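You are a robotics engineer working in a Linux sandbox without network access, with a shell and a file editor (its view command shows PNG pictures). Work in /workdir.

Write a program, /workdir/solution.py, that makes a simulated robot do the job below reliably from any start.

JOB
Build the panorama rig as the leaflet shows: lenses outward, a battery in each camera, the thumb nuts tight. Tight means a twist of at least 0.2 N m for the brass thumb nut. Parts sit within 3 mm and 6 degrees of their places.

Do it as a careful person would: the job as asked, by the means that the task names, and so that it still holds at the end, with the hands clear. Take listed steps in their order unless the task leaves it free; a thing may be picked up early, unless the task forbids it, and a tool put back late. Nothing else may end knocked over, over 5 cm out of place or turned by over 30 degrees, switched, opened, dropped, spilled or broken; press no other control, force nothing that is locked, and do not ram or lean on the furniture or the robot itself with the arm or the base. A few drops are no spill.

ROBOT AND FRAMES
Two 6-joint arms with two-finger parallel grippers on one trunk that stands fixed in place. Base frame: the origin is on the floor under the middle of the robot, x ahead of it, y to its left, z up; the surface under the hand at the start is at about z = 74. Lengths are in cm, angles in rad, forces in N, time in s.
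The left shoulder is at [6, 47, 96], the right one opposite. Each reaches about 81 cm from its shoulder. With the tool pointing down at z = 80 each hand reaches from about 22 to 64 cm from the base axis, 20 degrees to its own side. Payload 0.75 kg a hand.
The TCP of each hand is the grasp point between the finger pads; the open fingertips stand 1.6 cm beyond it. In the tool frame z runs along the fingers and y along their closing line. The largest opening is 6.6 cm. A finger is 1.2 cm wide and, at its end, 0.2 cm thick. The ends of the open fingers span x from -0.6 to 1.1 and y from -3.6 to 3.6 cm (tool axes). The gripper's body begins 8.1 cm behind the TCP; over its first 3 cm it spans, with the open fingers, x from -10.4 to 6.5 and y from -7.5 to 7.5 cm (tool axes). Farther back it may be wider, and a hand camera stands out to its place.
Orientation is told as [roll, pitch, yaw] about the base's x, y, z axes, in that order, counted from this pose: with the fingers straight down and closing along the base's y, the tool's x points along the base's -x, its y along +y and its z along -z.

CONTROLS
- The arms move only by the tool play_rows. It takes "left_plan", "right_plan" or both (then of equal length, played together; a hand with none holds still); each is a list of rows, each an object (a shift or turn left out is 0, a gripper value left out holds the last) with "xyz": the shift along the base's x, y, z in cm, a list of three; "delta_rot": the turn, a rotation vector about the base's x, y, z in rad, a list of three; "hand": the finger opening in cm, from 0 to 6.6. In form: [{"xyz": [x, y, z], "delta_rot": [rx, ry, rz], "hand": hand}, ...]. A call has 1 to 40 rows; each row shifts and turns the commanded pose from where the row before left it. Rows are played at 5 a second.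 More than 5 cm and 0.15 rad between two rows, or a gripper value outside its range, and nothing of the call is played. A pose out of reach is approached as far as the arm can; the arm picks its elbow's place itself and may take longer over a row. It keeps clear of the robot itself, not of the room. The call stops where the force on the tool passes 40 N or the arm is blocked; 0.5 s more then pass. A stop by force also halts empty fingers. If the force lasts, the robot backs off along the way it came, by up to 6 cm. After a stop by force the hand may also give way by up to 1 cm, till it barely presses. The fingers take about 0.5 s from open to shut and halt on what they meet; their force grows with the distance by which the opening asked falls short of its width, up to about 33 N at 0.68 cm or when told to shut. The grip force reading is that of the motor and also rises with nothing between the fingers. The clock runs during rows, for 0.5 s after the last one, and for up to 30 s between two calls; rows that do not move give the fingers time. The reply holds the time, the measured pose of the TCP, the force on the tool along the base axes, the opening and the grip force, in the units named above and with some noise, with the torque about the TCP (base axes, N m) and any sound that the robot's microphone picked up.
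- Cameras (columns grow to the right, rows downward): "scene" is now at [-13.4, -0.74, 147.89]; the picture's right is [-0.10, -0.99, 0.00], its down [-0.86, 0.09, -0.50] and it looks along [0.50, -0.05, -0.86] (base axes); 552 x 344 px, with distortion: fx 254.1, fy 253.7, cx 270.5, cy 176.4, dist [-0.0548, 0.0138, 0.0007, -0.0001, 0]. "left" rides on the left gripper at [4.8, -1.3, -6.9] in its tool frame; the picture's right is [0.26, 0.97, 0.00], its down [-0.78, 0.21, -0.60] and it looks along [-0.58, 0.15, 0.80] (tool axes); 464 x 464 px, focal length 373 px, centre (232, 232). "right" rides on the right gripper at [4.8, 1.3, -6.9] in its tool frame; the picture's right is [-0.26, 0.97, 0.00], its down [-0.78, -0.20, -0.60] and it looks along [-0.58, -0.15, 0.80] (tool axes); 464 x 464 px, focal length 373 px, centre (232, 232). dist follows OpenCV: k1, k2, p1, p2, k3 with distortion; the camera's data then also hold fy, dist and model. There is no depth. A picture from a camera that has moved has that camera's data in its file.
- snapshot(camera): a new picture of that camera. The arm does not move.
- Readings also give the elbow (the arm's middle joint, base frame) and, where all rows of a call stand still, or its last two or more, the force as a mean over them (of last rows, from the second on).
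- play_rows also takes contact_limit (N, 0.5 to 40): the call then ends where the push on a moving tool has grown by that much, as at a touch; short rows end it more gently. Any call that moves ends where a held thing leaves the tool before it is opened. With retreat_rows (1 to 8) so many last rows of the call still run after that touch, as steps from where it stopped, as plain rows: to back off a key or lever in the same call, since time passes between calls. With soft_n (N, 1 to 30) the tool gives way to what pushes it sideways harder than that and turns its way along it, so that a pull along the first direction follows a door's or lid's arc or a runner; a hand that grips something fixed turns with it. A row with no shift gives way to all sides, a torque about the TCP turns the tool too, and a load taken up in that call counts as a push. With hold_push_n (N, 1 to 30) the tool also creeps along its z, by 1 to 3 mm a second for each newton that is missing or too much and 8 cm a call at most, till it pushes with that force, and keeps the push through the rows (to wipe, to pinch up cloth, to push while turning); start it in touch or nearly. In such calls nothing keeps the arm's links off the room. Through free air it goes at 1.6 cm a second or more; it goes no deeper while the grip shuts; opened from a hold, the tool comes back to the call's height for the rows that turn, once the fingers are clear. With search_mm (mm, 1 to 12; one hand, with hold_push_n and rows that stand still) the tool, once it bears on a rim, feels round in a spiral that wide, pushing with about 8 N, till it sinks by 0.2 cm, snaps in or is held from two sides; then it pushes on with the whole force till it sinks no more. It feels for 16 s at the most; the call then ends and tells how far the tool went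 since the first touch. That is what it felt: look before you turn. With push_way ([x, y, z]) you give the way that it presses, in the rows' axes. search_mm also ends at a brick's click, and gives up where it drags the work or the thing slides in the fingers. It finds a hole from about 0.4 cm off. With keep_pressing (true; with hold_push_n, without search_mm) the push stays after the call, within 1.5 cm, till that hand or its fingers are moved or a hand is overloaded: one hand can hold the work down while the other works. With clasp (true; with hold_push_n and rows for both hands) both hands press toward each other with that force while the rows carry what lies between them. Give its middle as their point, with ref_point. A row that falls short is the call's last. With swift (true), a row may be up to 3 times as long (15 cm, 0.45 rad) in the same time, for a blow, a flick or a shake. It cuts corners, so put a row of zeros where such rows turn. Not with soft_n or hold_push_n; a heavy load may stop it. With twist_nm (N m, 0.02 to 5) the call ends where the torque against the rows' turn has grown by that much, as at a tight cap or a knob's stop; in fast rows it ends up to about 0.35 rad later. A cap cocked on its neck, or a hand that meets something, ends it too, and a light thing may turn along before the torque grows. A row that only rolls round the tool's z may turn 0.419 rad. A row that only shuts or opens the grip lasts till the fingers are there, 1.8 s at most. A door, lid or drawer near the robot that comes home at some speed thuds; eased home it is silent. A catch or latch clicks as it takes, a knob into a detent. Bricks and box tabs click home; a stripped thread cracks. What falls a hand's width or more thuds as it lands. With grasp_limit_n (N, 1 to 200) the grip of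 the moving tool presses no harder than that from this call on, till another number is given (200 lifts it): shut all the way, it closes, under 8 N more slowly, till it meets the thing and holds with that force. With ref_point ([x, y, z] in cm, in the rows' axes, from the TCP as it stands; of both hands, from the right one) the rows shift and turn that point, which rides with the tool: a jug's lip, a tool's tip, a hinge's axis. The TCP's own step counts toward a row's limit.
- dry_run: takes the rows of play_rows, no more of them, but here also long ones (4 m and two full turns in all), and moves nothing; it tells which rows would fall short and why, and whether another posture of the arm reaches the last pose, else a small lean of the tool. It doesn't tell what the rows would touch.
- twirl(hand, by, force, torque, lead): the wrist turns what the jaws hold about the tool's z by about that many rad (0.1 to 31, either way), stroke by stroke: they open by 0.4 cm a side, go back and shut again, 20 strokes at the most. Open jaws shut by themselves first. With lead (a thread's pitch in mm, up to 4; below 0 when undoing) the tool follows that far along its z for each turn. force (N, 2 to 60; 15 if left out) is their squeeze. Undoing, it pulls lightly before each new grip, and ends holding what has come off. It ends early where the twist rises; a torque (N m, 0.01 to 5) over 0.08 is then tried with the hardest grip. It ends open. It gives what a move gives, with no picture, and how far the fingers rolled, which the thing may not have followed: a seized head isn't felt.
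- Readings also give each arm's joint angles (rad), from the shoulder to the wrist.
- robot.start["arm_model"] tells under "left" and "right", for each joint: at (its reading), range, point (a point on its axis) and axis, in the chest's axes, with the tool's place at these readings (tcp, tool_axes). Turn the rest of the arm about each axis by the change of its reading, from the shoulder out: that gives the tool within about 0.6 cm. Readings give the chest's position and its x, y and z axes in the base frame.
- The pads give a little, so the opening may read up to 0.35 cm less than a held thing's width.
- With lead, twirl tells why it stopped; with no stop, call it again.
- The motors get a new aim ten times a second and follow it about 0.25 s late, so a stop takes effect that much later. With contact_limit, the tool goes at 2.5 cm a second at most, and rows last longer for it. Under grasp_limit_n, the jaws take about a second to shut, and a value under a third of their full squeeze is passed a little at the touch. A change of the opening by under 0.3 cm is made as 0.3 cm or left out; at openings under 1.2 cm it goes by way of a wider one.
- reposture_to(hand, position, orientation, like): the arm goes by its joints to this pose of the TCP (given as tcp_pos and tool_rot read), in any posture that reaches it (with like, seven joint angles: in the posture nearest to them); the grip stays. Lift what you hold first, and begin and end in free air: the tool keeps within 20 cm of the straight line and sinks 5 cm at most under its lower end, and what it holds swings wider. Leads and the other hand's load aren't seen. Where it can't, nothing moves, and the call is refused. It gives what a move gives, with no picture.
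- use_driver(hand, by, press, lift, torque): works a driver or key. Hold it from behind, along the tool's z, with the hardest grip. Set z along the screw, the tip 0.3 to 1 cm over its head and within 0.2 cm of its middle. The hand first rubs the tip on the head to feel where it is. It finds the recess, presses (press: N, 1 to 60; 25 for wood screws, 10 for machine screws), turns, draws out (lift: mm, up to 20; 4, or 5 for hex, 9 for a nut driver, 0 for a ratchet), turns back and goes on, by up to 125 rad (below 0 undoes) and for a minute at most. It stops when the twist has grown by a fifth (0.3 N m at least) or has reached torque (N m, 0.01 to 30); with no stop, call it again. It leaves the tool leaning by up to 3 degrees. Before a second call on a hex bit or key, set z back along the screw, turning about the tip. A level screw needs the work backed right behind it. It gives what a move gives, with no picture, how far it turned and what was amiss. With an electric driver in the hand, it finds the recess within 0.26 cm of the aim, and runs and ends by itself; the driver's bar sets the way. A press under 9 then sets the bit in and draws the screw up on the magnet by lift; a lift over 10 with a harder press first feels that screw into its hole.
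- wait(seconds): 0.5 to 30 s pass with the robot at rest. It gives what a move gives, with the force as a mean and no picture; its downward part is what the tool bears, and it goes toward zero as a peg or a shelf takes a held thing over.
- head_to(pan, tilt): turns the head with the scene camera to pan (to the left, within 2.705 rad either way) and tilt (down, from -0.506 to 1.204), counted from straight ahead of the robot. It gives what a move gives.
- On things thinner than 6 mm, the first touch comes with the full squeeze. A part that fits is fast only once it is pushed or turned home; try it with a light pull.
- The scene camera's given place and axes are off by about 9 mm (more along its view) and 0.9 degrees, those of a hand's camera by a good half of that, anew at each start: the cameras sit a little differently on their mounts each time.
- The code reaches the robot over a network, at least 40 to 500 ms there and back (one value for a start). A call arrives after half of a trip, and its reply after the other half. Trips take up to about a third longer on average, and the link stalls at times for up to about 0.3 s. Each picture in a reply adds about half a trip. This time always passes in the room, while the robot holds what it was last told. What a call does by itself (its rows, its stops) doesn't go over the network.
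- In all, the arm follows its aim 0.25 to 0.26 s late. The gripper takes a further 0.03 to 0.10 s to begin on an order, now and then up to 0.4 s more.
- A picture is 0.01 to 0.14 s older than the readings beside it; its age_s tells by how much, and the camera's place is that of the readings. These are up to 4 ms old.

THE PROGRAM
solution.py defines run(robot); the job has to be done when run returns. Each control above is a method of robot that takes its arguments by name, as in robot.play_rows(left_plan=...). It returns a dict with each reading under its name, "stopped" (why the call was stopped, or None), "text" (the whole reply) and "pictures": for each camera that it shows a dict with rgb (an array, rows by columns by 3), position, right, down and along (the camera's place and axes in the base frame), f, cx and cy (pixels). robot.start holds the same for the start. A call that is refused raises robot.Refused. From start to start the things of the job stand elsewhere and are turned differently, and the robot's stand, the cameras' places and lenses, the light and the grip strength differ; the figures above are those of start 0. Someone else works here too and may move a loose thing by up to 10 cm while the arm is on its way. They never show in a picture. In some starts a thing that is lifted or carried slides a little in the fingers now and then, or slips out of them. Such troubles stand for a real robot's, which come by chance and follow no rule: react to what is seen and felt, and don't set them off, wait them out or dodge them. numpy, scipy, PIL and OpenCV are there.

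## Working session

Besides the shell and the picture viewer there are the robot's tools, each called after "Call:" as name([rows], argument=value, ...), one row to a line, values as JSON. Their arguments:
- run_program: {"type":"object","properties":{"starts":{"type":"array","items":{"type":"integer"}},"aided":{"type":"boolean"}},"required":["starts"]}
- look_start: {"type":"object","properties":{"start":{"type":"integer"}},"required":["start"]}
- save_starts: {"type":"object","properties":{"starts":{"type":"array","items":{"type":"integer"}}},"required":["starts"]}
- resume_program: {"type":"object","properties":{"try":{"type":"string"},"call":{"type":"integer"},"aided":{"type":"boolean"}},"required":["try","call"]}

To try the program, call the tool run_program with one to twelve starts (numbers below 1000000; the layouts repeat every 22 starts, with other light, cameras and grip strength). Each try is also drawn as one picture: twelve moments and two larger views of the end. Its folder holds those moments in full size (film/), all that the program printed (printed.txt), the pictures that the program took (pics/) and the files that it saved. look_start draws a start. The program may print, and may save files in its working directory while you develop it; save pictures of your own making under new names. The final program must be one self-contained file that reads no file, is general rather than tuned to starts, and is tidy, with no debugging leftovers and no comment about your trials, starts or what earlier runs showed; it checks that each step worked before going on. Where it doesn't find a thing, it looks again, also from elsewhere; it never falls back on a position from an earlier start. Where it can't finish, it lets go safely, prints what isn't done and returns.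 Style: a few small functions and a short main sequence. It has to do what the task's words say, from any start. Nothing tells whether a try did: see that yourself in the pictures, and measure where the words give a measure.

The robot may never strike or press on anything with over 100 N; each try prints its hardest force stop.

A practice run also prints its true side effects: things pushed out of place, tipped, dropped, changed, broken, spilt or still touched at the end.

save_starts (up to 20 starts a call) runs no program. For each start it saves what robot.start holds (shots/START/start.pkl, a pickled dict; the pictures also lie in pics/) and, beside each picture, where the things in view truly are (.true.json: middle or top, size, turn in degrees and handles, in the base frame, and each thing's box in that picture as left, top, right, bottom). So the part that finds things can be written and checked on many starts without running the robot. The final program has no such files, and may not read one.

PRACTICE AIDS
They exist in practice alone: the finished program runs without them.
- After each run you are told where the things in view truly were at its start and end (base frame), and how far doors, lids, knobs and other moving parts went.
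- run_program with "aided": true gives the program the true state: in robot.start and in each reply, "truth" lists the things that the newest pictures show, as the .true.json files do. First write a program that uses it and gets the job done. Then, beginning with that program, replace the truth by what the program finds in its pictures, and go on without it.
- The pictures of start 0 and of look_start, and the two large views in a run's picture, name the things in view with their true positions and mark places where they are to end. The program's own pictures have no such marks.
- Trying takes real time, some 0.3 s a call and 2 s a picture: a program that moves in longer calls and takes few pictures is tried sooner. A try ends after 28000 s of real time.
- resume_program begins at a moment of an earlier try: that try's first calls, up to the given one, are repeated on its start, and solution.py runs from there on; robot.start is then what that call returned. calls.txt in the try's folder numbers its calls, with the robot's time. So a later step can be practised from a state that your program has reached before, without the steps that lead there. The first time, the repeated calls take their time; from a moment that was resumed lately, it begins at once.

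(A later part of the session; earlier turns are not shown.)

Call:
run_program(starts=[1,2,3,4])

```text
start 1: the program ran to its end; ended at 2787 s after 1451 calls; force stops 0; side effects: none; picture: runs/036_start1/film.png
truly, at the start (base frame, cm): rig base middle [49.1, -6.0, 79.9], turned 8.0 degrees; rig camera middle [39.7, 26.3, 78.1], turned -8.0 degrees; teal battery middle [26.4, 20.5, 75.7], turned -100.0 degrees; rig camera middle [48.5, 35.7, 77.7], turned 120.0 degrees; teal battery middle [59.8, 24.1, 76.5], turned -166.0 degrees; rig camera middle [30.5, -8.1, 78.1], turned -40.0 degrees; teal battery middle [41.4, 9.5, 76.5], turned 3.0 degrees; rig camera middle [52.7, 26.0, 78.1], turned -98.0 degrees; teal battery middle [28.3, 25.8, 76.5], turned -26.0 degrees; rig camera middle [43.5, 16.7, 78.1], turned 152.0 degrees; teal battery middle [38.4, 32.9, 76.5], turned 133.0 degrees; rig camera middle [31.2, 2.4, 78.1], turned 144.0 degrees; teal battery middle [58.3, 16.6, 76.5], turned 116.0 degrees; blue top plate middle [56.2, -27.9, 76.2], turned -179.0 degrees; spacer tube middle [33.5, -23.0, 79.5], turned -90.0 degrees; spacer tube middle [33.5, -28.0, 79.5], turned -90.0 degrees
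truly, at the end (base frame, cm): rig base middle [44.9, -27.8, 79.9], turned 171.0 degrees; rig camera middle [42.7, -21.9, 79.1], turned -159.0 degrees; teal battery middle [39.0, -26.8, 81.5], turned 81.0 degrees; rig camera middle [47.1, -33.6, 79.1], turned 21.0 degrees; rig camera middle [38.7, -26.7, 79.1], turned -99.0 degrees; teal battery middle [46.9, -33.3, 81.5], turned -159.0 degrees; rig camera middle [48.9, -22.9, 79.1], turned 141.0 degrees; rig camera middle [51.0, -28.8, 79.1], turned 81.0 degrees; rig camera middle [40.9, -32.6, 79.1], turned -38.0 degrees; teal battery middle [41.2, -32.4, 81.5], turned -38.0 degrees; blue top plate middle [43.9, -28.1, 84.6], turned -69.0 degrees; spacer tube middle [51.0, -32.8, 79.5], turned -129.0 degrees; spacer tube middle [37.6, -30.5, 79.5], turned 111.0 degrees; spacer tube middle [46.2, -20.0, 79.5], turned -32.0 degrees; brass thumb nut middle [51.0, -32.7, 84.5], turned 88.0 degrees; brass thumb nut middle [37.6, -30.6, 84.5], turned -63.0 degrees
The rig is built and its nuts are tight.

start 2: the program ran to its end; ended at 2478 s after 1080 calls; force stops 0; side effects: ring tube2 on the floor; picture: runs/036_start2/film.png
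truly, at the start (base frame, cm): rig base middle [53.0, -7.0, 79.9], turned -90.0 degrees; rig camera middle [46.6, 28.3, 78.1], turned -118.0 degrees; teal battery middle [68.8, 18.3, 75.6], turned -8.0 degrees; rig camera middle [60.8, 38.6, 77.3], turned 85.0 degrees; teal battery middle [35.0, -3.6, 76.5], turned -147.0 degrees; rig camera middle [50.6, 11.4, 78.1], turned 101.0 degrees; teal battery middle [35.9, 32.8, 76.5], turned -10.0 degrees; rig camera middle [57.1, 26.9, 78.1], turned -54.0 degrees; teal battery middle [31.2, 28.2, 75.7], turned 92.0 degrees; rig camera middle [59.9, 20.4, 78.1], turned 155.0 degrees; teal battery middle [44.5, 13.3, 76.5], turned -135.0 degrees; rig camera middle [65.4, 7.9, 78.1], turned -167.0 degrees; teal battery middle [56.4, 12.4, 76.5], turned -172.0 degrees; blue top plate middle [64.6, -46.3, 76.2], turned 117.0 degrees; spacer tube middle [38.5, -23.0, 79.5], turned -90.0 degrees; spacer tube middle [38.5, -28.0, 79.5], turned -90.0 degrees
truly, at the end (base frame, cm): rig base middle [51.3, -31.6, 79.9], turned 49.0 degrees; rig camera middle [45.1, -30.5, 79.1], turned -101.0 degrees; teal battery middle [45.4, -30.5, 81.5], turned 79.0 degrees; rig camera middle [55.5, -27.0, 79.1], turned 139.0 degrees; teal battery middle [53.1, -37.3, 81.5], turned 19.0 degrees; rig camera middle [47.1, -36.4, 79.1], turned -41.0 degrees; teal battery middle [49.4, -26.0, 81.5], turned 20.0 degrees; rig camera middle [57.4, -32.9, 79.1], turned 78.0 degrees; teal battery middle [55.4, -27.2, 81.5], turned 139.0 degrees; rig camera middle [49.4, -25.8, 79.1], turned -161.0 degrees; teal battery middle [57.1, -32.8, 81.5], turned 77.0 degrees; rig camera middle [53.3, -37.5, 79.1], turned 19.0 degrees; teal battery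 middle [47.3, -36.2, 81.5], turned -41.0 degrees; blue top plate middle [64.6, -46.3, 76.2], turned 117.0 degrees; spacer tube middle [57.1, -36.9, 79.5], turned 116.0 degrees; spacer tube middle [44.0, -34.1, 79.5], turned 107.0 degrees
Setback: no way was found to take a tube
Setback: no way was found to take a tube
Setback: no way was found to take a tube
Not done: 1 tube(s) to fit, 1 plate(s) to fit, 3 nut(s) to fit, 3 nut(s) to tighten

start 3: the program ran to its end; ended at 3229 s after 1521 calls; force stops 0; side effects: none; picture: runs/036_start3/film.png
truly, at the start (base frame, cm): rig base middle [54.4, -0.9, 79.9], turned -87.0 degrees; rig camera middle [52.1, 31.3, 78.1], turned 96.0 degrees; teal battery middle [64.3, 24.4, 76.5], turned 118.0 degrees; rig camera middle [64.9, 16.6, 78.1], turned 176.0 degrees; teal battery middle [44.6, 17.7, 76.5], turned 176.0 degrees; rig camera middle [44.4, 38.0, 78.1], turned 102.0 degrees; teal battery middle [35.6, 11.4, 76.5], turned -26.0 degrees; rig camera middle [57.1, 32.3, 78.1], turned -95.0 degrees; teal battery middle [68.4, 30.7, 74.5], turned 109.0 degrees; rig camera middle [37.4, 3.6, 78.1], turned 67.0 degrees; teal battery middle [43.8, 12.4, 76.5], turned 96.0 degrees; rig camera middle [58.3, 24.8, 78.1], turned -29.0 degrees; teal battery middle [55.9, 37.8, 76.5], turned -166.0 degrees; blue top plate middle [56.2, -22.5, 76.2], turned -12.0 degrees; spacer tube middle [40.9, -17.8, 79.5], turned -87.0 degrees; spacer tube middle [41.2, -22.8, 79.5], turned -87.0 degrees
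truly, at the end (base frame, cm): rig base middle [51.6, -32.8, 79.9], turned -76.0 degrees; rig camera middle [47.0, -37.2, 79.1], turned -46.0 degrees; rig camera middle [57.6, -34.5, 79.1], turned 74.0 degrees; teal battery middle [47.2, -36.9, 81.5], turned -46.0 degrees; rig camera middle [45.5, -31.0, 79.1], turned -106.0 degrees; teal battery middle [57.3, -34.4, 81.5], turned -106.0 degrees; rig camera middle [50.0, -26.7, 79.1], turned -166.0 degrees; rig camera middle [56.0, -28.4, 79.1], turned 134.0 degrees; teal battery middle [53.1, -38.4, 81.5], turned 15.0 degrees; rig camera middle [53.1, -38.8, 79.1], turned 15.0 degrees; blue top plate middle [52.4, -33.6, 84.6], turned 44.0 degrees; spacer tube middle [44.0, -34.7, 79.5], turned 103.0 degrees; spacer tube middle [53.6, -25.3, 79.5], turned -17.0 degrees; brass thumb nut middle [53.7, -25.3, 84.5], turned 44.0 degrees; brass thumb nut middle [44.0, -34.7, 84.5], turned -83.0 degrees; brass thumb nut middle [57.0, -38.4, 84.5], turned 112.0 degrees
The rig is built and its nuts are tight.

start 4: the program ran to its end; ended at 2934 s after 1529 calls; force stops 0; side effects: none; picture: runs/036_start4/film.png
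truly, at the start (base frame, cm): rig base middle [52.9, -9.4, 79.9], turned -92.0 degrees; rig camera middle [49.2, 25.5, 78.1], turned -103.0 degrees; teal battery middle [42.1, 33.2, 74.5], turned 18.0 degrees; rig camera middle [66.1, 23.7, 78.1], turned -23.0 degrees; teal battery middle [63.9, 14.3, 76.5], turned -85.0 degrees; rig camera middle [38.4, -6.4, 78.1], turned -5.0 degrees; teal battery middle [55.0, 3.0, 76.5], turned 51.0 degrees; rig camera middle [56.5, 23.4, 78.1], turned -171.0 degrees; teal battery middle [54.1, 29.2, 76.5], turned 17.0 degrees; rig camera middle [56.6, 10.8, 78.1], turned -47.0 degrees; teal battery middle [36.8, -0.7, 76.5], turned -63.0 degrees; rig camera middle [62.8, 35.3, 76.3], turned 163.0 degrees; teal battery middle [30.5, -16.4, 76.1], turned 172.0 degrees; blue top plate middle [58.9, -32.7, 76.2], turned -6.0 degrees; spacer tube middle [37.9, -24.9, 79.5], turned -92.0 degrees; spacer tube middle [37.7, -29.9, 79.5], turned -92.0 degrees
truly, at the end (base frame, cm): rig base middle [48.4, -30.0, 79.9], turned -68.0 degrees; rig camera middle [42.2, -29.0, 79.1], turned -99.0 degrees; teal battery middle [54.3, -30.9, 81.5], turned -99.0 degrees; rig camera middle [46.2, -24.1, 79.1], turned -159.0 degrees; teal battery middle [44.7, -34.7, 81.5], turned 141.0 degrees; rig camera middle [54.6, -31.0, 79.1], turned 82.0 degrees; rig camera middle [52.3, -25.1, 79.1], turned 141.0 degrees; rig camera middle [44.5, -34.8, 79.1], turned -39.0 degrees; teal battery middle [50.6, -35.6, 81.5], turned -159.0 degrees; rig camera middle [50.7, -35.8, 79.1], turned 21.0 degrees; blue top plate middle [47.3, -30.5, 84.6], turned -69.0 degrees; spacer tube middle [49.5, -22.2, 79.5], turned -32.0 degrees; spacer tube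 middle [41.1, -32.8, 79.5], turned -1.0 degrees; brass thumb nut middle [49.6, -22.3, 84.5], turned 180.0 degrees; brass thumb nut middle [41.2, -32.9, 84.5], turned -56.0 degrees; brass thumb nut middle [54.5, -34.8, 84.5], turned -173.0 degrees
The rig is built and its nuts are tight.
```

```bash
cd /workdir; for s in 1 2 3 4; do echo "== $s"; grep -E "LAID|LAYFAIL|FOUND|NOT SEATED|MISSED|LOST|GAVE UP|STOP|SETBACK|UNSEATED|ADOPTED|ADRIFT|UNREACH|REFUSED|BLOCKED|landing|leg nut|leg tube|park (nut|tube)" runs/036_start$s/log.txt | cut -c1-190; done
```

```text
== 1
[121] park nut [ 39.67 -54.02  74.9 ] right -> [ 34.   -15.    75.81] (2.6, 2.6, 0.26)
[137] park nut [ 34.01 -14.91  75.75] right -> [ 56.75 -44.75  75.8 ] (2.6, 2.6, 0.06)
[151] park nut [ 56.78 -44.65  75.73] right -> [ 34.  -15.   75.8] (2.6, 2.6, 0.06)
[178] park nut [ 27.57 -24.05  75.65] right -> [30.   -8.5  75.81] (2.6, 2.6, 0.26)
[193] leg nut [ 34.04 -14.98  75.74] right -> [ 44.75 -45.5   76.  ] None
[212] park nut [ 39.62 -40.23  75.68] right -> [ 36.5  -12.5   75.81] (2.6, 2.6, 0.26)
[220] STOP right stopped in row 5 (right hand): the held thing left the tool; the commanded pose is now the measured one [] [0.8, 0.1, 1.0] [ 40.56 -35.63  87.9 ]
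[221] LOST nut [ 40.81 -35.88  86.57]
[234] park nut [ 39.86 -38.82  75.71] right -> [ 36.5 -12.5  75.8] (2.6, 2.6, 0.26)
[249] leg tube [ 33.4  -32.93  79.49] right -> [40.75 -3.25 78.55] None
[264] leg tube [40.85 -3.23 78.51] left -> [53.5  46.   74.65] 15
[279] LAID tube [53.48 46.1  74.71] [-1.   -0.    0.01]
[279] LOST tube [53.48 46.1  74.71]
[289] FOUND [(array([ 33.38, -27.93,  79.49]), np.float64(0.9999944339570774)), (array([ 33.36, -22.93,  79.48]), np.float64(0.9999944339570774)), (array([53.42, 46.25, 74.82]), np.float64(0
[298] STOP right stopped in row 5 (right hand): the held thing left the tool; the commanded pose is now the measured one [] [-3.0, -0.3, 0.0] [ 44.56 -32.3   80.4 ]
[299] LOST base [ 48.05 -27.49  77.38]
[377] STOP right stopped in row 11 (right hand): the held thing left the tool; the commanded pose is now the measured one [] [2.7, 2.3, 0.4] [ 54.09 -27.98  86.91]
[378] LOST camera [ 53.8  -28.09  84.73]
[735] leg tube [ 33.38 -27.93  79.49] right -> [ 40.67 -31.02  81.08] 0
[752] leg tube [ 33.36 -22.93  79.48] right -> [ 54.15 -32.2   81.01] 0
[770] leg tube [53.42 46.25 74.82] left -> [ 30.5  -15.    78.55] None
[788] leg tube [ 30.59 -15.2   78.58] right -> [ 48.43 -19.91  81.08] 0
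[851] leg nut [30.13 -8.49 75.74] right -> [ 40.75 -30.99  85.17] 0
[858] MISSED nut [-0.1  -0.13 -0.08] [-3.0, -3.6, 6.2]
[860] leg nut [30.11 -8.49 75.62] right -> [ 40.75 -30.99  85.17] 0
[862] LOST nut [30.11 -8.49 75.62]
[872] leg nut [ 36.5  -12.63  75.71] right -> [ 40.81 -31.09  85.17] 0
[887] leg nut [29.82 -1.24 75.74] right -> [ 54.11 -32.17  85.22] 0
[906] leg nut [ 44.67 -46.08  75.98] right -> [ 32.  -11.5  75.8] None
[917]   landing [30.   1.5 75.8]
[927] leg nut [30.32  1.11 75.68] right -> [ 48.49 -19.95  85.22] 0
== 2
[104] leg nut [ 48.58 -42.05  75.69] right -> [ 35.5  -14.25  76.  ] None
[120] park nut [ 35.33 -14.44  75.95] right -> [ 48.25 -60.    75.2 ] (2.6, 2.6, 0.06)
[136] leg nut [ 48.36 -60.04  75.16] right -> [ 35.5  -14.25  76.  ] None
[152] leg nut [ 35.39 -14.33  75.94] right -> [ 48.25 -60.    74.5 ] 0
[172] LAID nut [ 48.79 -59.42  74.44] [-0.01 -0.   -1.  ]
[172] LOST nut [ 48.79 -59.42  74.44]
[182] FOUND [(array([ 34.09, -45.95,  75.68]), np.float64(0.9999690950151154)), (array([ 43.51, -53.89,  74.9 ]), np.float64(0.9998082879508322)), (array([ 48.9 , -59.33,  74.45]), np.float6
[182] leg tube [ 38.6  -33.03  79.49] right -> [ 35.75 -12.75  78.55] None
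[200] leg tube [ 35.61 -12.73  78.53] left -> [52.   45.75 74.65] 15
[217] LAID tube [51.9  45.69 74.7 ] [-1.   -0.    0.01]
[217] LOST tube [51.9  45.69 74.7 ]
[227] FOUND [(array([ 38.61, -28.03,  79.49]), np.float64(0.9999990033711629)), (array([ 38.61, -23.03,  79.48]), np.float64(0.9999990033711629)), (array([51.89, 45.83, 74.74]), np.float64(0
[572] STOP right stopped in row 5 (right hand): the held thing left the tool; the commanded pose is now the measured one [] [-3.4, -6.3, -0.4] [35.28 -0.11 80.61]
[573] LOST battery [35.35  0.31 78.91]
[701] leg tube [ 38.61 -28.03  79.49] right -> [ 43.99 -34.18  81.06] 0
[722] leg tube [ 38.61 -23.03  79.48] right -> [ 57.21 -36.86  81.02] 0
[724] LOST tube [ 38.61 -23.03  79.48]
[734] leg tube [ 38.25 -23.37  79.52] right -> [ 57.21 -36.86  81.02] 0
[755] leg tube [51.89 45.83 74.74] left -> [ 35.75 -12.    78.55] None
[774] leg tube [ 35.82 -12.2   78.57] right -> [ 52.91 -24.06  81.03] 0
[783] STOP right stopped in row 6 (right hand): the held thing left the tool; the commanded pose is now the measured one [] [-2.4, -3.0, 0.2] [ 35.61 -12.11  85.02]
[784] LOST tube [ 36.   -12.11  81.78]
[853] park nut [ 34.09 -45.95  75.68] right -> [ 35.5  -14.25  75.81] (2.6, 2.6, 0.26)
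[868] park nut [ 35.49 -14.23  75.72] right -> [ 43.25 -14.5   75.81] (2.6, 2.6, 0.26)
[883] park nut [ 43.4  -14.37  75.71] right -> [ 35.5  -14.25  75.81] (2.6, 2.6, 0.26)
[889] STOP right stopped in row 6 (right hand): the held thing left the tool; the commanded pose is now the measured one [] [-0.6, -1.1, -0.1] [ 43.8  -14.17  80.08]
[890] LOST nut [ 43.7  -14.42  78.82]
[902] park nut [ 43.54 -14.38  75.7 ] right -> [ 35.5  -14.25  75.8 ] (2.6, 2.6, 0.26)
[916] park nut [ 35.45 -14.3   75.73] right -> [ 43.25 -14.5   75.8 ] (2.6, 2.6, 0.06)
[930] park nut [ 43.11 -14.41  75.76] right -> [ 35.25 -14.25  75.81] (2.6, 2.6, 0.06)
[944] park nut [ 35.19 -14.24  75.73] right -> [ 43.   -14.5   75.81] (2.6, 2.6, 0.06)
[958] SETBACK no way was found to take a tube
[981] SETBACK no way was found to take a tube
[1004] park nut [ 43.09 -14.79  75.97] right -> [ 35.25 -14.25  76.01] (2.6, 2.6, 0.06)
[1006] LOST nut [ 43.09 -14.79  75.97]
[1016] park nut [ 43.   -14.49  75.7 ] right -> [ 35.25 -14.25  75.8 ] (2.6, 2.6, 0.26)
[1031] park nut [ 35.14 -14.37  75.73] right -> [ 43.   -14.5   75.81] (2.6, 2.6, 0.06)
[1048] park nut [ 43.03 -14.63  75.75] right -> [ 35.25 -14.25  75.81] (2.6, 2.6, 0.06)
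[1062] park nut [ 35.17 -14.32  75.71] right -> [ 43.   -14.5   75.81] (2.6, 2.6, 0.26)
[1079] SETBACK no way was found to take a tube
== 3
[119] park nut [ 51.95 -35.94  75.69] right -> [ 37.75 -12.25  75.82] (2.6, 2.6, 0.26)
[148] leg nut [ 37.78 -12.28  75.73] right -> [36.25 -1.25 75.8 ] None
[166] leg nut [36.28 -1.27 75.73] right -> [41. -8. 76.] None
[183] leg nut [41.37 -7.82 76.06] right -> [39.75 -2.25 76.  ] None
[198] leg nut [39.73 -2.07 75.94] right -> [ 37.75 -12.25  75.3 ] 6
[213] LAID nut [ 37.7  -12.16  75.22] [-0.03 -0.01 -1.  ]
[213] LOST nut [ 37.7  -12.16  75.22]
[225] FOUND [(array([ 40.03, -39.1 ,  75.73]), np.float64(0.9999150716161749)), (array([ 33.7 , -14.43,  75.19]), np.float64(0.6407016513151211)), (array([ 37.74, -12.16,  75.24]), np.float6
[225] leg tube [ 41.4  -27.58  79.51] right -> [45.   -6.75 78.55] None
[243] leg tube [45.03 -6.69 78.5 ] left -> [53.   47.25 74.65] 15
[260] LAID tube [53.56 47.38 74.72] [-1.   -0.    0.01]
[260] LOST tube [53.56 47.38 74.72]
[270] FOUND [(array([ 41.08, -22.59,  79.5 ]), np.float64(0.9999976761878687)), (array([ 40.77, -17.6 ,  79.49]), np.float64(0.9999976761878687)), (array([53.54, 47.62, 74.81]), np.float64(-
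[707] leg tube [ 41.08 -22.59  79.5 ] right -> [ 55.14 -25.1   81.16] 0
[725] leg tube [ 40.77 -17.6   79.49] right -> [ 45.93 -35.    81.1 ] 0
[741] leg tube [53.54 47.62 74.81] left -> [36.75 -0.25 78.55] None
[758] leg tube [36.9  -0.25 78.58] right -> [ 59.14 -37.98  81.08] 0
[812] leg nut [ 40.03 -39.1   75.73] right -> [ 55.2  -25.12  85.32] 0
[830] leg nut [ 33.7  -14.43  75.19] right -> [ 59.12 -38.04  85.32] 11
[854] leg nut [ 37.74 -12.16  75.24] right -> [40.  -2.5 76. ] None
[868] LOST nut [39.91 -2.38 76.  ]
[880] leg nut [38.3  -0.7  76.09] right -> [40.5 -8.  75.8] None
[894] LOST nut [40.59 -7.89 75.8 ]
[906] park nut [40.56 -7.9  75.21] right -> [ 49.75 -51.75  74.52] (2.6, 2.6, 0.76)
[908] LOST nut [40.56 -7.9  75.21]
[918] park nut [40.61 -7.9  75.24] right -> [ 49.75 -51.75  74.52] (2.6, 2.6, 0.26)
[932] leg nut [ 49.98 -51.76  74.52] right -> [40.  -2.5 76. ] None
[946] leg nut [40.41 -3.08 76.  ] left -> [51.75 36.25 76.  ] None
[950] leg nut [40.05 -3.07 75.97] left -> [36.25  0.   75.8 ] None
[967] leg nut [36.32  0.08 75.73] right -> [ 46.04 -35.14  85.37] 0
[970] LOST nut [36.32  0.08 75.73]
[982] leg nut [36.26  0.03 75.27] right -> [ 46.04 -35.14  85.37] 0
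[985] leg nut [36.34  0.1  75.14] left -> [51.75 36.25 76.  ] None
[1000] leg nut [52.42 35.88 76.02] left -> [49. 28. 76.] None
[1018] leg nut [49.39 28.1  75.96] left -> [36.25  0.   75.8 ] None
[1035] leg nut [36.3   0.22 75.66] right -> [ 46.04 -35.14  85.37] 0
== 4
[143] park nut [ 46.96 -44.04  75.7 ] right -> [ 38.   -14.25  75.82] (2.6, 2.6, 0.26)
[160] park nut [ 38.02 -14.13  75.76] right -> [ 54.25 -47.75  75.82] (2.6, 2.6, 0.06)
[178] park nut [ 54.41 -47.77  75.76] right -> [ 38.   -14.25  75.82] (2.6, 2.6, 0.06)
[228] leg nut [ 38.01 -14.3   75.74] right -> [ 34.25 -18.25  76.  ] None
[243] leg nut [ 35.72 -17.48  75.93] right -> [ 34.5 -10.5  76. ] None
[262] leg nut [ 34.81 -10.42  75.94] right -> [ 35.5  -16.75  75.3 ] 7
[275] LAID nut [ 35.6  -16.49  75.26] [-0.01 -0.03 -1.  ]
[275] LOST nut [ 35.6  -16.49  75.26]
[286] FOUND [(array([ 42.18, -46.42,  75.71]), np.float64(0.9997039696992098)), (array([ 30.58, -22.5 ,  75.29]), np.float64(0.5975112473252829)), (array([ 35.63, -16.45,  75.25]), np.float6
[286] leg tube [ 37.21 -34.75  79.53] right -> [ 40.5  -12.75  78.55] None
[295] STOP right stopped in row 7 (right hand): the held thing left the tool; the commanded pose is now the measured one [] [-0.4, 0.8, 1.1] [ 37.42 -35.07  87.17]
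[296] LOST tube [ 37.29 -34.76  83.83]
[308] leg tube [ 37.11 -34.79  79.56] right -> [ 40.5  -12.75  75.45] 5
[318]   landing [ 48.25 -44.75  75.45]
[330] LAID tube [ 48.5  -44.65  75.45] [-1. -0.  0.]
[330] LOST tube [ 48.5  -44.65  75.45]
[340] FOUND [(array([ 37.33, -29.75,  79.51]), np.float64(0.9999904841133485)), (array([ 37.45, -24.75,  79.49]), np.float64(0.9999904841133485)), (array([ 48.29, -44.38,  75.49]), np.float6
[578] STOP right stopped in row 5 (right hand): the held thing left the tool; the commanded pose is now the measured one [] [0.5, 0.6, 0.2] [ 54.36 -46.8   81.33]
[579] LOST battery [ 54.48 -46.88  79.56]
[756] leg tube [ 37.33 -29.75  79.51] right -> [ 56.13 -34.    81.11] 0
[774] leg tube [ 37.45 -24.75  79.49] right -> [ 51.07 -21.47  81.06] 0
[792] leg tube [ 48.29 -44.38  75.49] right -> [ 58.25 -46.25  78.55] None
[807] leg tube [ 58.62 -46.24  78.53] right -> [ 42.77 -32.13  81.02] 0
[863] leg nut [ 42.18 -46.42  75.71] right -> [ 56.09 -34.09  85.14] 0
[881] leg nut [ 30.58 -22.5   75.29] right -> [ 50.   -47.75  75.8 ] None
[900] leg nut [ 49.87 -47.8   75.73] right -> [ 51.06 -21.52  85.19] 0
[916] park nut [ 35.63 -16.45  75.25] right -> [ 50.   -47.75  75.31] (2.6, 2.6, 0.26)
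[932] park nut [ 50.16 -47.93  75.31] right -> [ 34.25 -13.25  75.32] (2.6, 2.6, 0.26)
[947] LOST nut [ 34.19 -13.18  75.32]
[957] leg nut [ 34.16 -13.1   75.23] right -> [ 50.   -47.75  76.  ] None
[972] LOST nut [ 49.94 -47.81  76.  ]
[982] leg nut [ 49.8  -48.02  76.14] right -> [ 34.25 -13.25  76.  ] None
[997] leg nut [ 34.2  -13.2   75.96] right -> [ 50.   -47.75  75.8 ] None
[1012] leg nut [ 50.05 -47.68  75.73] right -> [ 42.65 -32.26  85.19] 0
```

View /workdir/runs/036_start2/film.png

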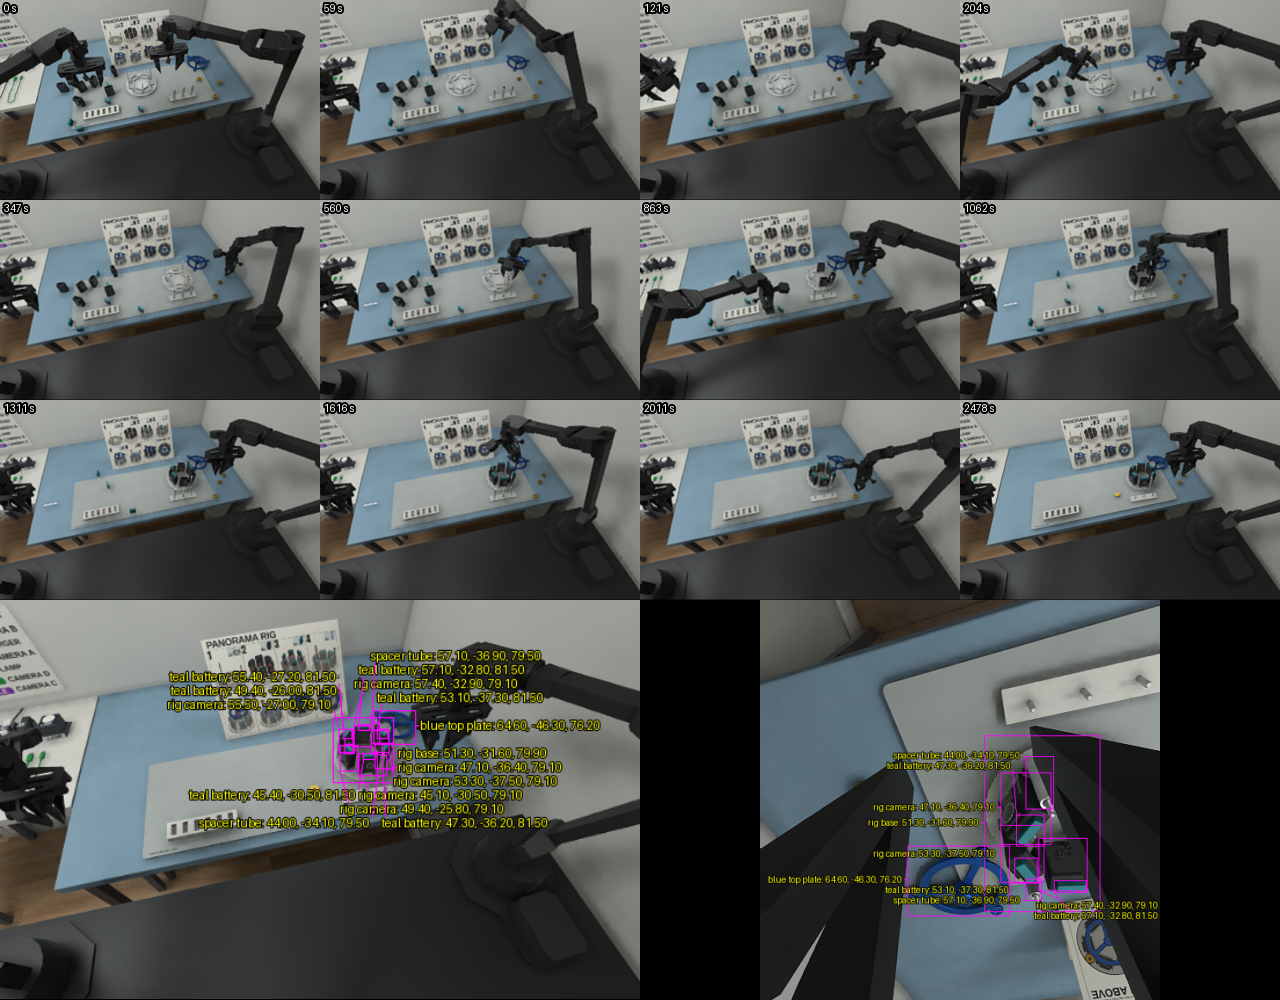

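```bash
cd /workdir; awk -F'[][]' '$2>=854 && $2<=1036' runs/036_start3/log.txt | grep -E "nut|collar" | grep -v "route" | cut -c1-150 | head -90; ls runs/036_start3/ov | awk -F_ '$1>=854 && $1<=1036' | tr '\n' ' '
```

```text
[854]   seated nut 0.84 43 [-0.03  0.02 -0.04] [ 0.04 -0.07 -0.  ]
[854] leg nut [ 37.74 -12.16  75.24] right -> [40.  -2.5 76. ] None
[857]   refit nut 0.61 70 [-0.12  0.21 -0.13] [1.77 1.86 0.29]
[860]   shut nut right [-0.12 -0.16 -0.03] 2.42 (2.6, 2.6, 0.76) lean 47
[863]   hold nut 0.46 55 [-0.27 -0.03  0.3 ] [-0.27 -0.79  0.26] 2.42
[868]   refit nut 0.14 70 [-1.19  0.93  0.01] [ 0.01 -0.01  4.44]
[868] LOST nut [39.91 -2.38 76.  ]
[868] search {'nut': 1} [array([39.91, -2.38, 76.  ])]
[880]   seated nut 0.00 0 [0. 0. 0.] [0. 0. 0.]
[880]     collar 0.37 upended 0.27 fit 0.54 [38.21 -0.77 76.05]
[880]     collar 0.37 upended 0.27 fit 0.54 [38.21 -0.77 76.05]
[880]     nut [38.3  -0.69 76.09] 0.53 207 88
[880]     collar 0.37 upended 0.27 fit 0.53 [38.22 -0.77 76.07]
[880]     collar 0.37 upended 0.27 fit 0.53 [38.22 -0.77 76.07]
[880]     nut [38.3  -0.7  76.09] 0.55 198 88
[880]     collar 0.37 upended 0.27 fit 0.56 [38.22 -0.77 76.06]
[880]     collar 0.37 upended 0.27 fit 0.56 [38.22 -0.77 76.06]
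[880]     nut [38.3  -0.7  76.09] 0.54 209 88
[880]     collar 0.37 upended 0.27 fit 0.55 [38.22 -0.77 76.06]
[880]     collar 0.37 upended 0.27 fit 0.55 [38.22 -0.77 76.06]
[880]     nut [38.3  -0.7  76.09] 0.53 209 88
[880]     collar 0.37 upended 0.27 fit 0.54 [38.22 -0.77 76.06]
[880]     collar 0.37 upended 0.27 fit 0.55 [38.21 -0.76 76.04]
[880]     nut [38.3  -0.69 76.09] 0.54 202 88
[880]     collar 0.37 upended 0.27 fit 0.54 [38.22 -0.77 76.06]
[880]     collar 0.37 upended 0.27 fit 0.54 [38.22 -0.77 76.06]
[880]     nut [38.3  -0.69 76.09] 0.54 210 88
[880]     collar 0.27 upended 0.25 fit 0.28 [38.61 -0.38 75.95]
[880]     collar 0.00 upended 0.00 fit 0.00 [ 66.   -41.75  75.2 ]
[880] leg nut [38.3  -0.7  76.09] right -> [40.5 -8.  75.8] None
[883]     collar 0.12 upended 0.35 fit 0.65 [38.66 -0.5  75.79]
[883]   refit nut 0.65 49 [ 0.35  0.19 -0.13] [ 0.16 -0.24 -0.7 ]
[886]   shut nut right [0.16 0.12 0.14] 2.48 (2.6, 2.6, 0.26) lean 43
[889]   hold nut 0.52 46 [ 0.07 -0.02 -0.21] [-0.   -3.51  0.  ] 2.48
[894]   refit nut 0.34 50 [-0.28  0.06  0.02] [-0.03 -0.01 -0.  ]
[894] LOST nut [40.59 -7.89 75.8 ]
[894] search {'nut': 1} [array([40.59, -7.89, 75.8 ])]
[906]   seated nut 0.00 0 [0. 0. 0.] [0. 0. 0.]
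[906]     collar 0.58 upended 0.55 fit 0.59 [40.57 -7.9  75.2 ]
[906]     collar 0.58 upended 0.55 fit 0.59 [40.57 -7.9  75.2 ]
[906]     nut [40.56 -7.9  75.21] 0.55 341 179
[906]     collar 0.58 upended 0.55 fit 0.60 [40.56 -7.9  75.2 ]
[906]     collar 0.58 upended 0.55 fit 0.60 [40.56 -7.9  75.2 ]
[906]     nut [40.56 -7.9  75.21] 0.55 341 179
[906]     collar 0.58 upended 0.55 fit 0.59 [40.56 -7.9  75.2 ]
[906]     collar 0.58 upended 0.55 fit 0.59 [40.56 -7.9  75.2 ]
[906]     nut [40.56 -7.9  75.21] 0.55 341 179
[906]     collar 0.58 upended 0.55 fit 0.59 [40.56 -7.9  75.2 ]
[906]     collar 0.58 upended 0.55 fit 0.59 [40.56 -7.9  75.2 ]
[906]     nut [40.56 -7.9  75.21] 0.55 341 179
[906]     collar 0.58 upended 0.55 fit 0.67 [40.56 -7.9  75.2 ]
[906]     collar 0.58 upended 0.55 fit 0.67 [40.56 -7.9  75.2 ]
[906]     nut [40.56 -7.9  75.21] 0.55 341 179
[906]     collar 0.58 upended 0.55 fit 0.66 [40.56 -7.9  75.2 ]
[906]     collar 0.58 upended 0.55 fit 0.66 [40.56 -7.9  75.2 ]
[906]     nut [40.56 -7.9  75.21] 0.55 341 179
[906]     collar 0.58 upended 0.55 fit 0.67 [40.56 -7.9  75.2 ]
[906]     collar 0.58 upended 0.55 fit 0.67 [40.56 -7.9  75.2 ]
[906]     nut [40.56 -7.9  75.21] 0.55 341 179
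[906]     collar 0.00 upended 0.00 fit 0.00 [ 64.   -39.25  75.2 ]
[906]     collar 0.00 upended 0.00 fit 0.00 [ 65.5 -42.   75.2]
[906]     collar 0.00 upended 0.00 fit 0.00 [ 64.75 -43.25  75.2 ]
[906] park nut [40.56 -7.9  75.21] right -> [ 49.75 -51.75  74.52] (2.6, 2.6, 0.76)
[908]   refit nut 0.48 65 [ 0.04  0.03 -0.07] [2.24 0.51 1.34]
[908] LOST nut [40.56 -7.9  75.21]
[908] search {'nut': 1} [array([40.56, -7.9 , 75.21])]
[918]   seated nut 0.00 0 [0. 0. 0.] [0. 0. 0.]
[918]     collar 0.61 upended 0.56 fit 0.59 [40.61 -7.9  75.24]
[918]     collar 0.61 upended 0.56 fit 0.58 [40.61 -7.9  75.24]
[918]     nut [40.61 -7.9  75.24] 0.56 340 179
[918]     collar 0.61 upended 0.56 fit 0.58 [40.61 -7.9  75.24]
[918]     collar 0.61 upended 0.56 fit 0.58 [40.61 -7.9  75.24]
[918]     nut [40.61 -7.9  75.24] 0.56 340 179
[918]     collar 0.61 upended 0.56 fit 0.59 [40.61 -7.9  75.24]
[918]     collar 0.61 upended 0.56 fit 0.58 [40.61 -7.9  75.24]
[918]     nut [40.61 -7.9  75.24] 0.56 340 179
[918]     collar 0.61 upended 0.56 fit 0.59 [40.61 -7.9  75.24]
[918]     collar 0.61 upended 0.56 fit 0.59 [40.61 -7.9  75.24]
[918]     nut [40.61 -7.9  75.24] 0.56 340 179
[918]     collar 0.61 upended 0.55 fit 0.67 [40.61 -7.9  75.24]
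[918]     collar 0.61 upended 0.55 fit 0.67 [40.61 -7.9  75.24]
[918]     nut [40.61 -7.9  75.24] 0.56 340 179
[918]     collar 0.61 upended 0.56 fit 0.66 [40.61 -7.9  75.24]
[918]     collar 0.61 upended 0.56 fit 0.66 [40.61 -7.9  75.24]
[918]     nut [40.61 -7.9  75.24] 0.56 340 179
[918]     collar 0.00 upended 0.00 fit 0.00 [ 64.   -38.75  75.2 ]
[918]     collar 0.00 upended 0.00 fit 0.00 [ 65.25 -41.5   75.2 ]
[918]     collar 0.00 upended 0.00 fit 0.00 [ 65.  -43.   75.2]
[918] park nut [40.61 -7.9  75.24] right -> [ 49.75 -51.75  74.52] (2.6, 2.6, 0.26)
[920]   refit nut 0.50 66 [ 0.01 -0.01 -0.05] [-1.22 -1.16 -0.96]
0854_0nut.jpg 0857_0nut.jpg 0863_0nut.jpg 0868_0nut.jpg 0883_0nut.jpg 0889_0nut.jpg 0894_0nut.jpg 0908_0nut.jpg 0920_0nut.jpg 0927_0nut.jpg 0932_0nut.jpg 0935_0nut.jpg 0941_0nut.jpg 0946_0nut.jpg 0950_0nut.jpg 0954_0nut.jpg 0962_0nut.jpg 0967_0nut.jpg 0970_0nut.jpg 0985_0nut.jpg 0988_0nut.jpg 0995_0nut.jpg 1000_0nut.jpg 1003_0nut.jpg 1013_0nut.jpg 1018_0nut.jpg 1021_0nut.jpg 1030_0nut.jpg 1035_0nut.jpg 
```

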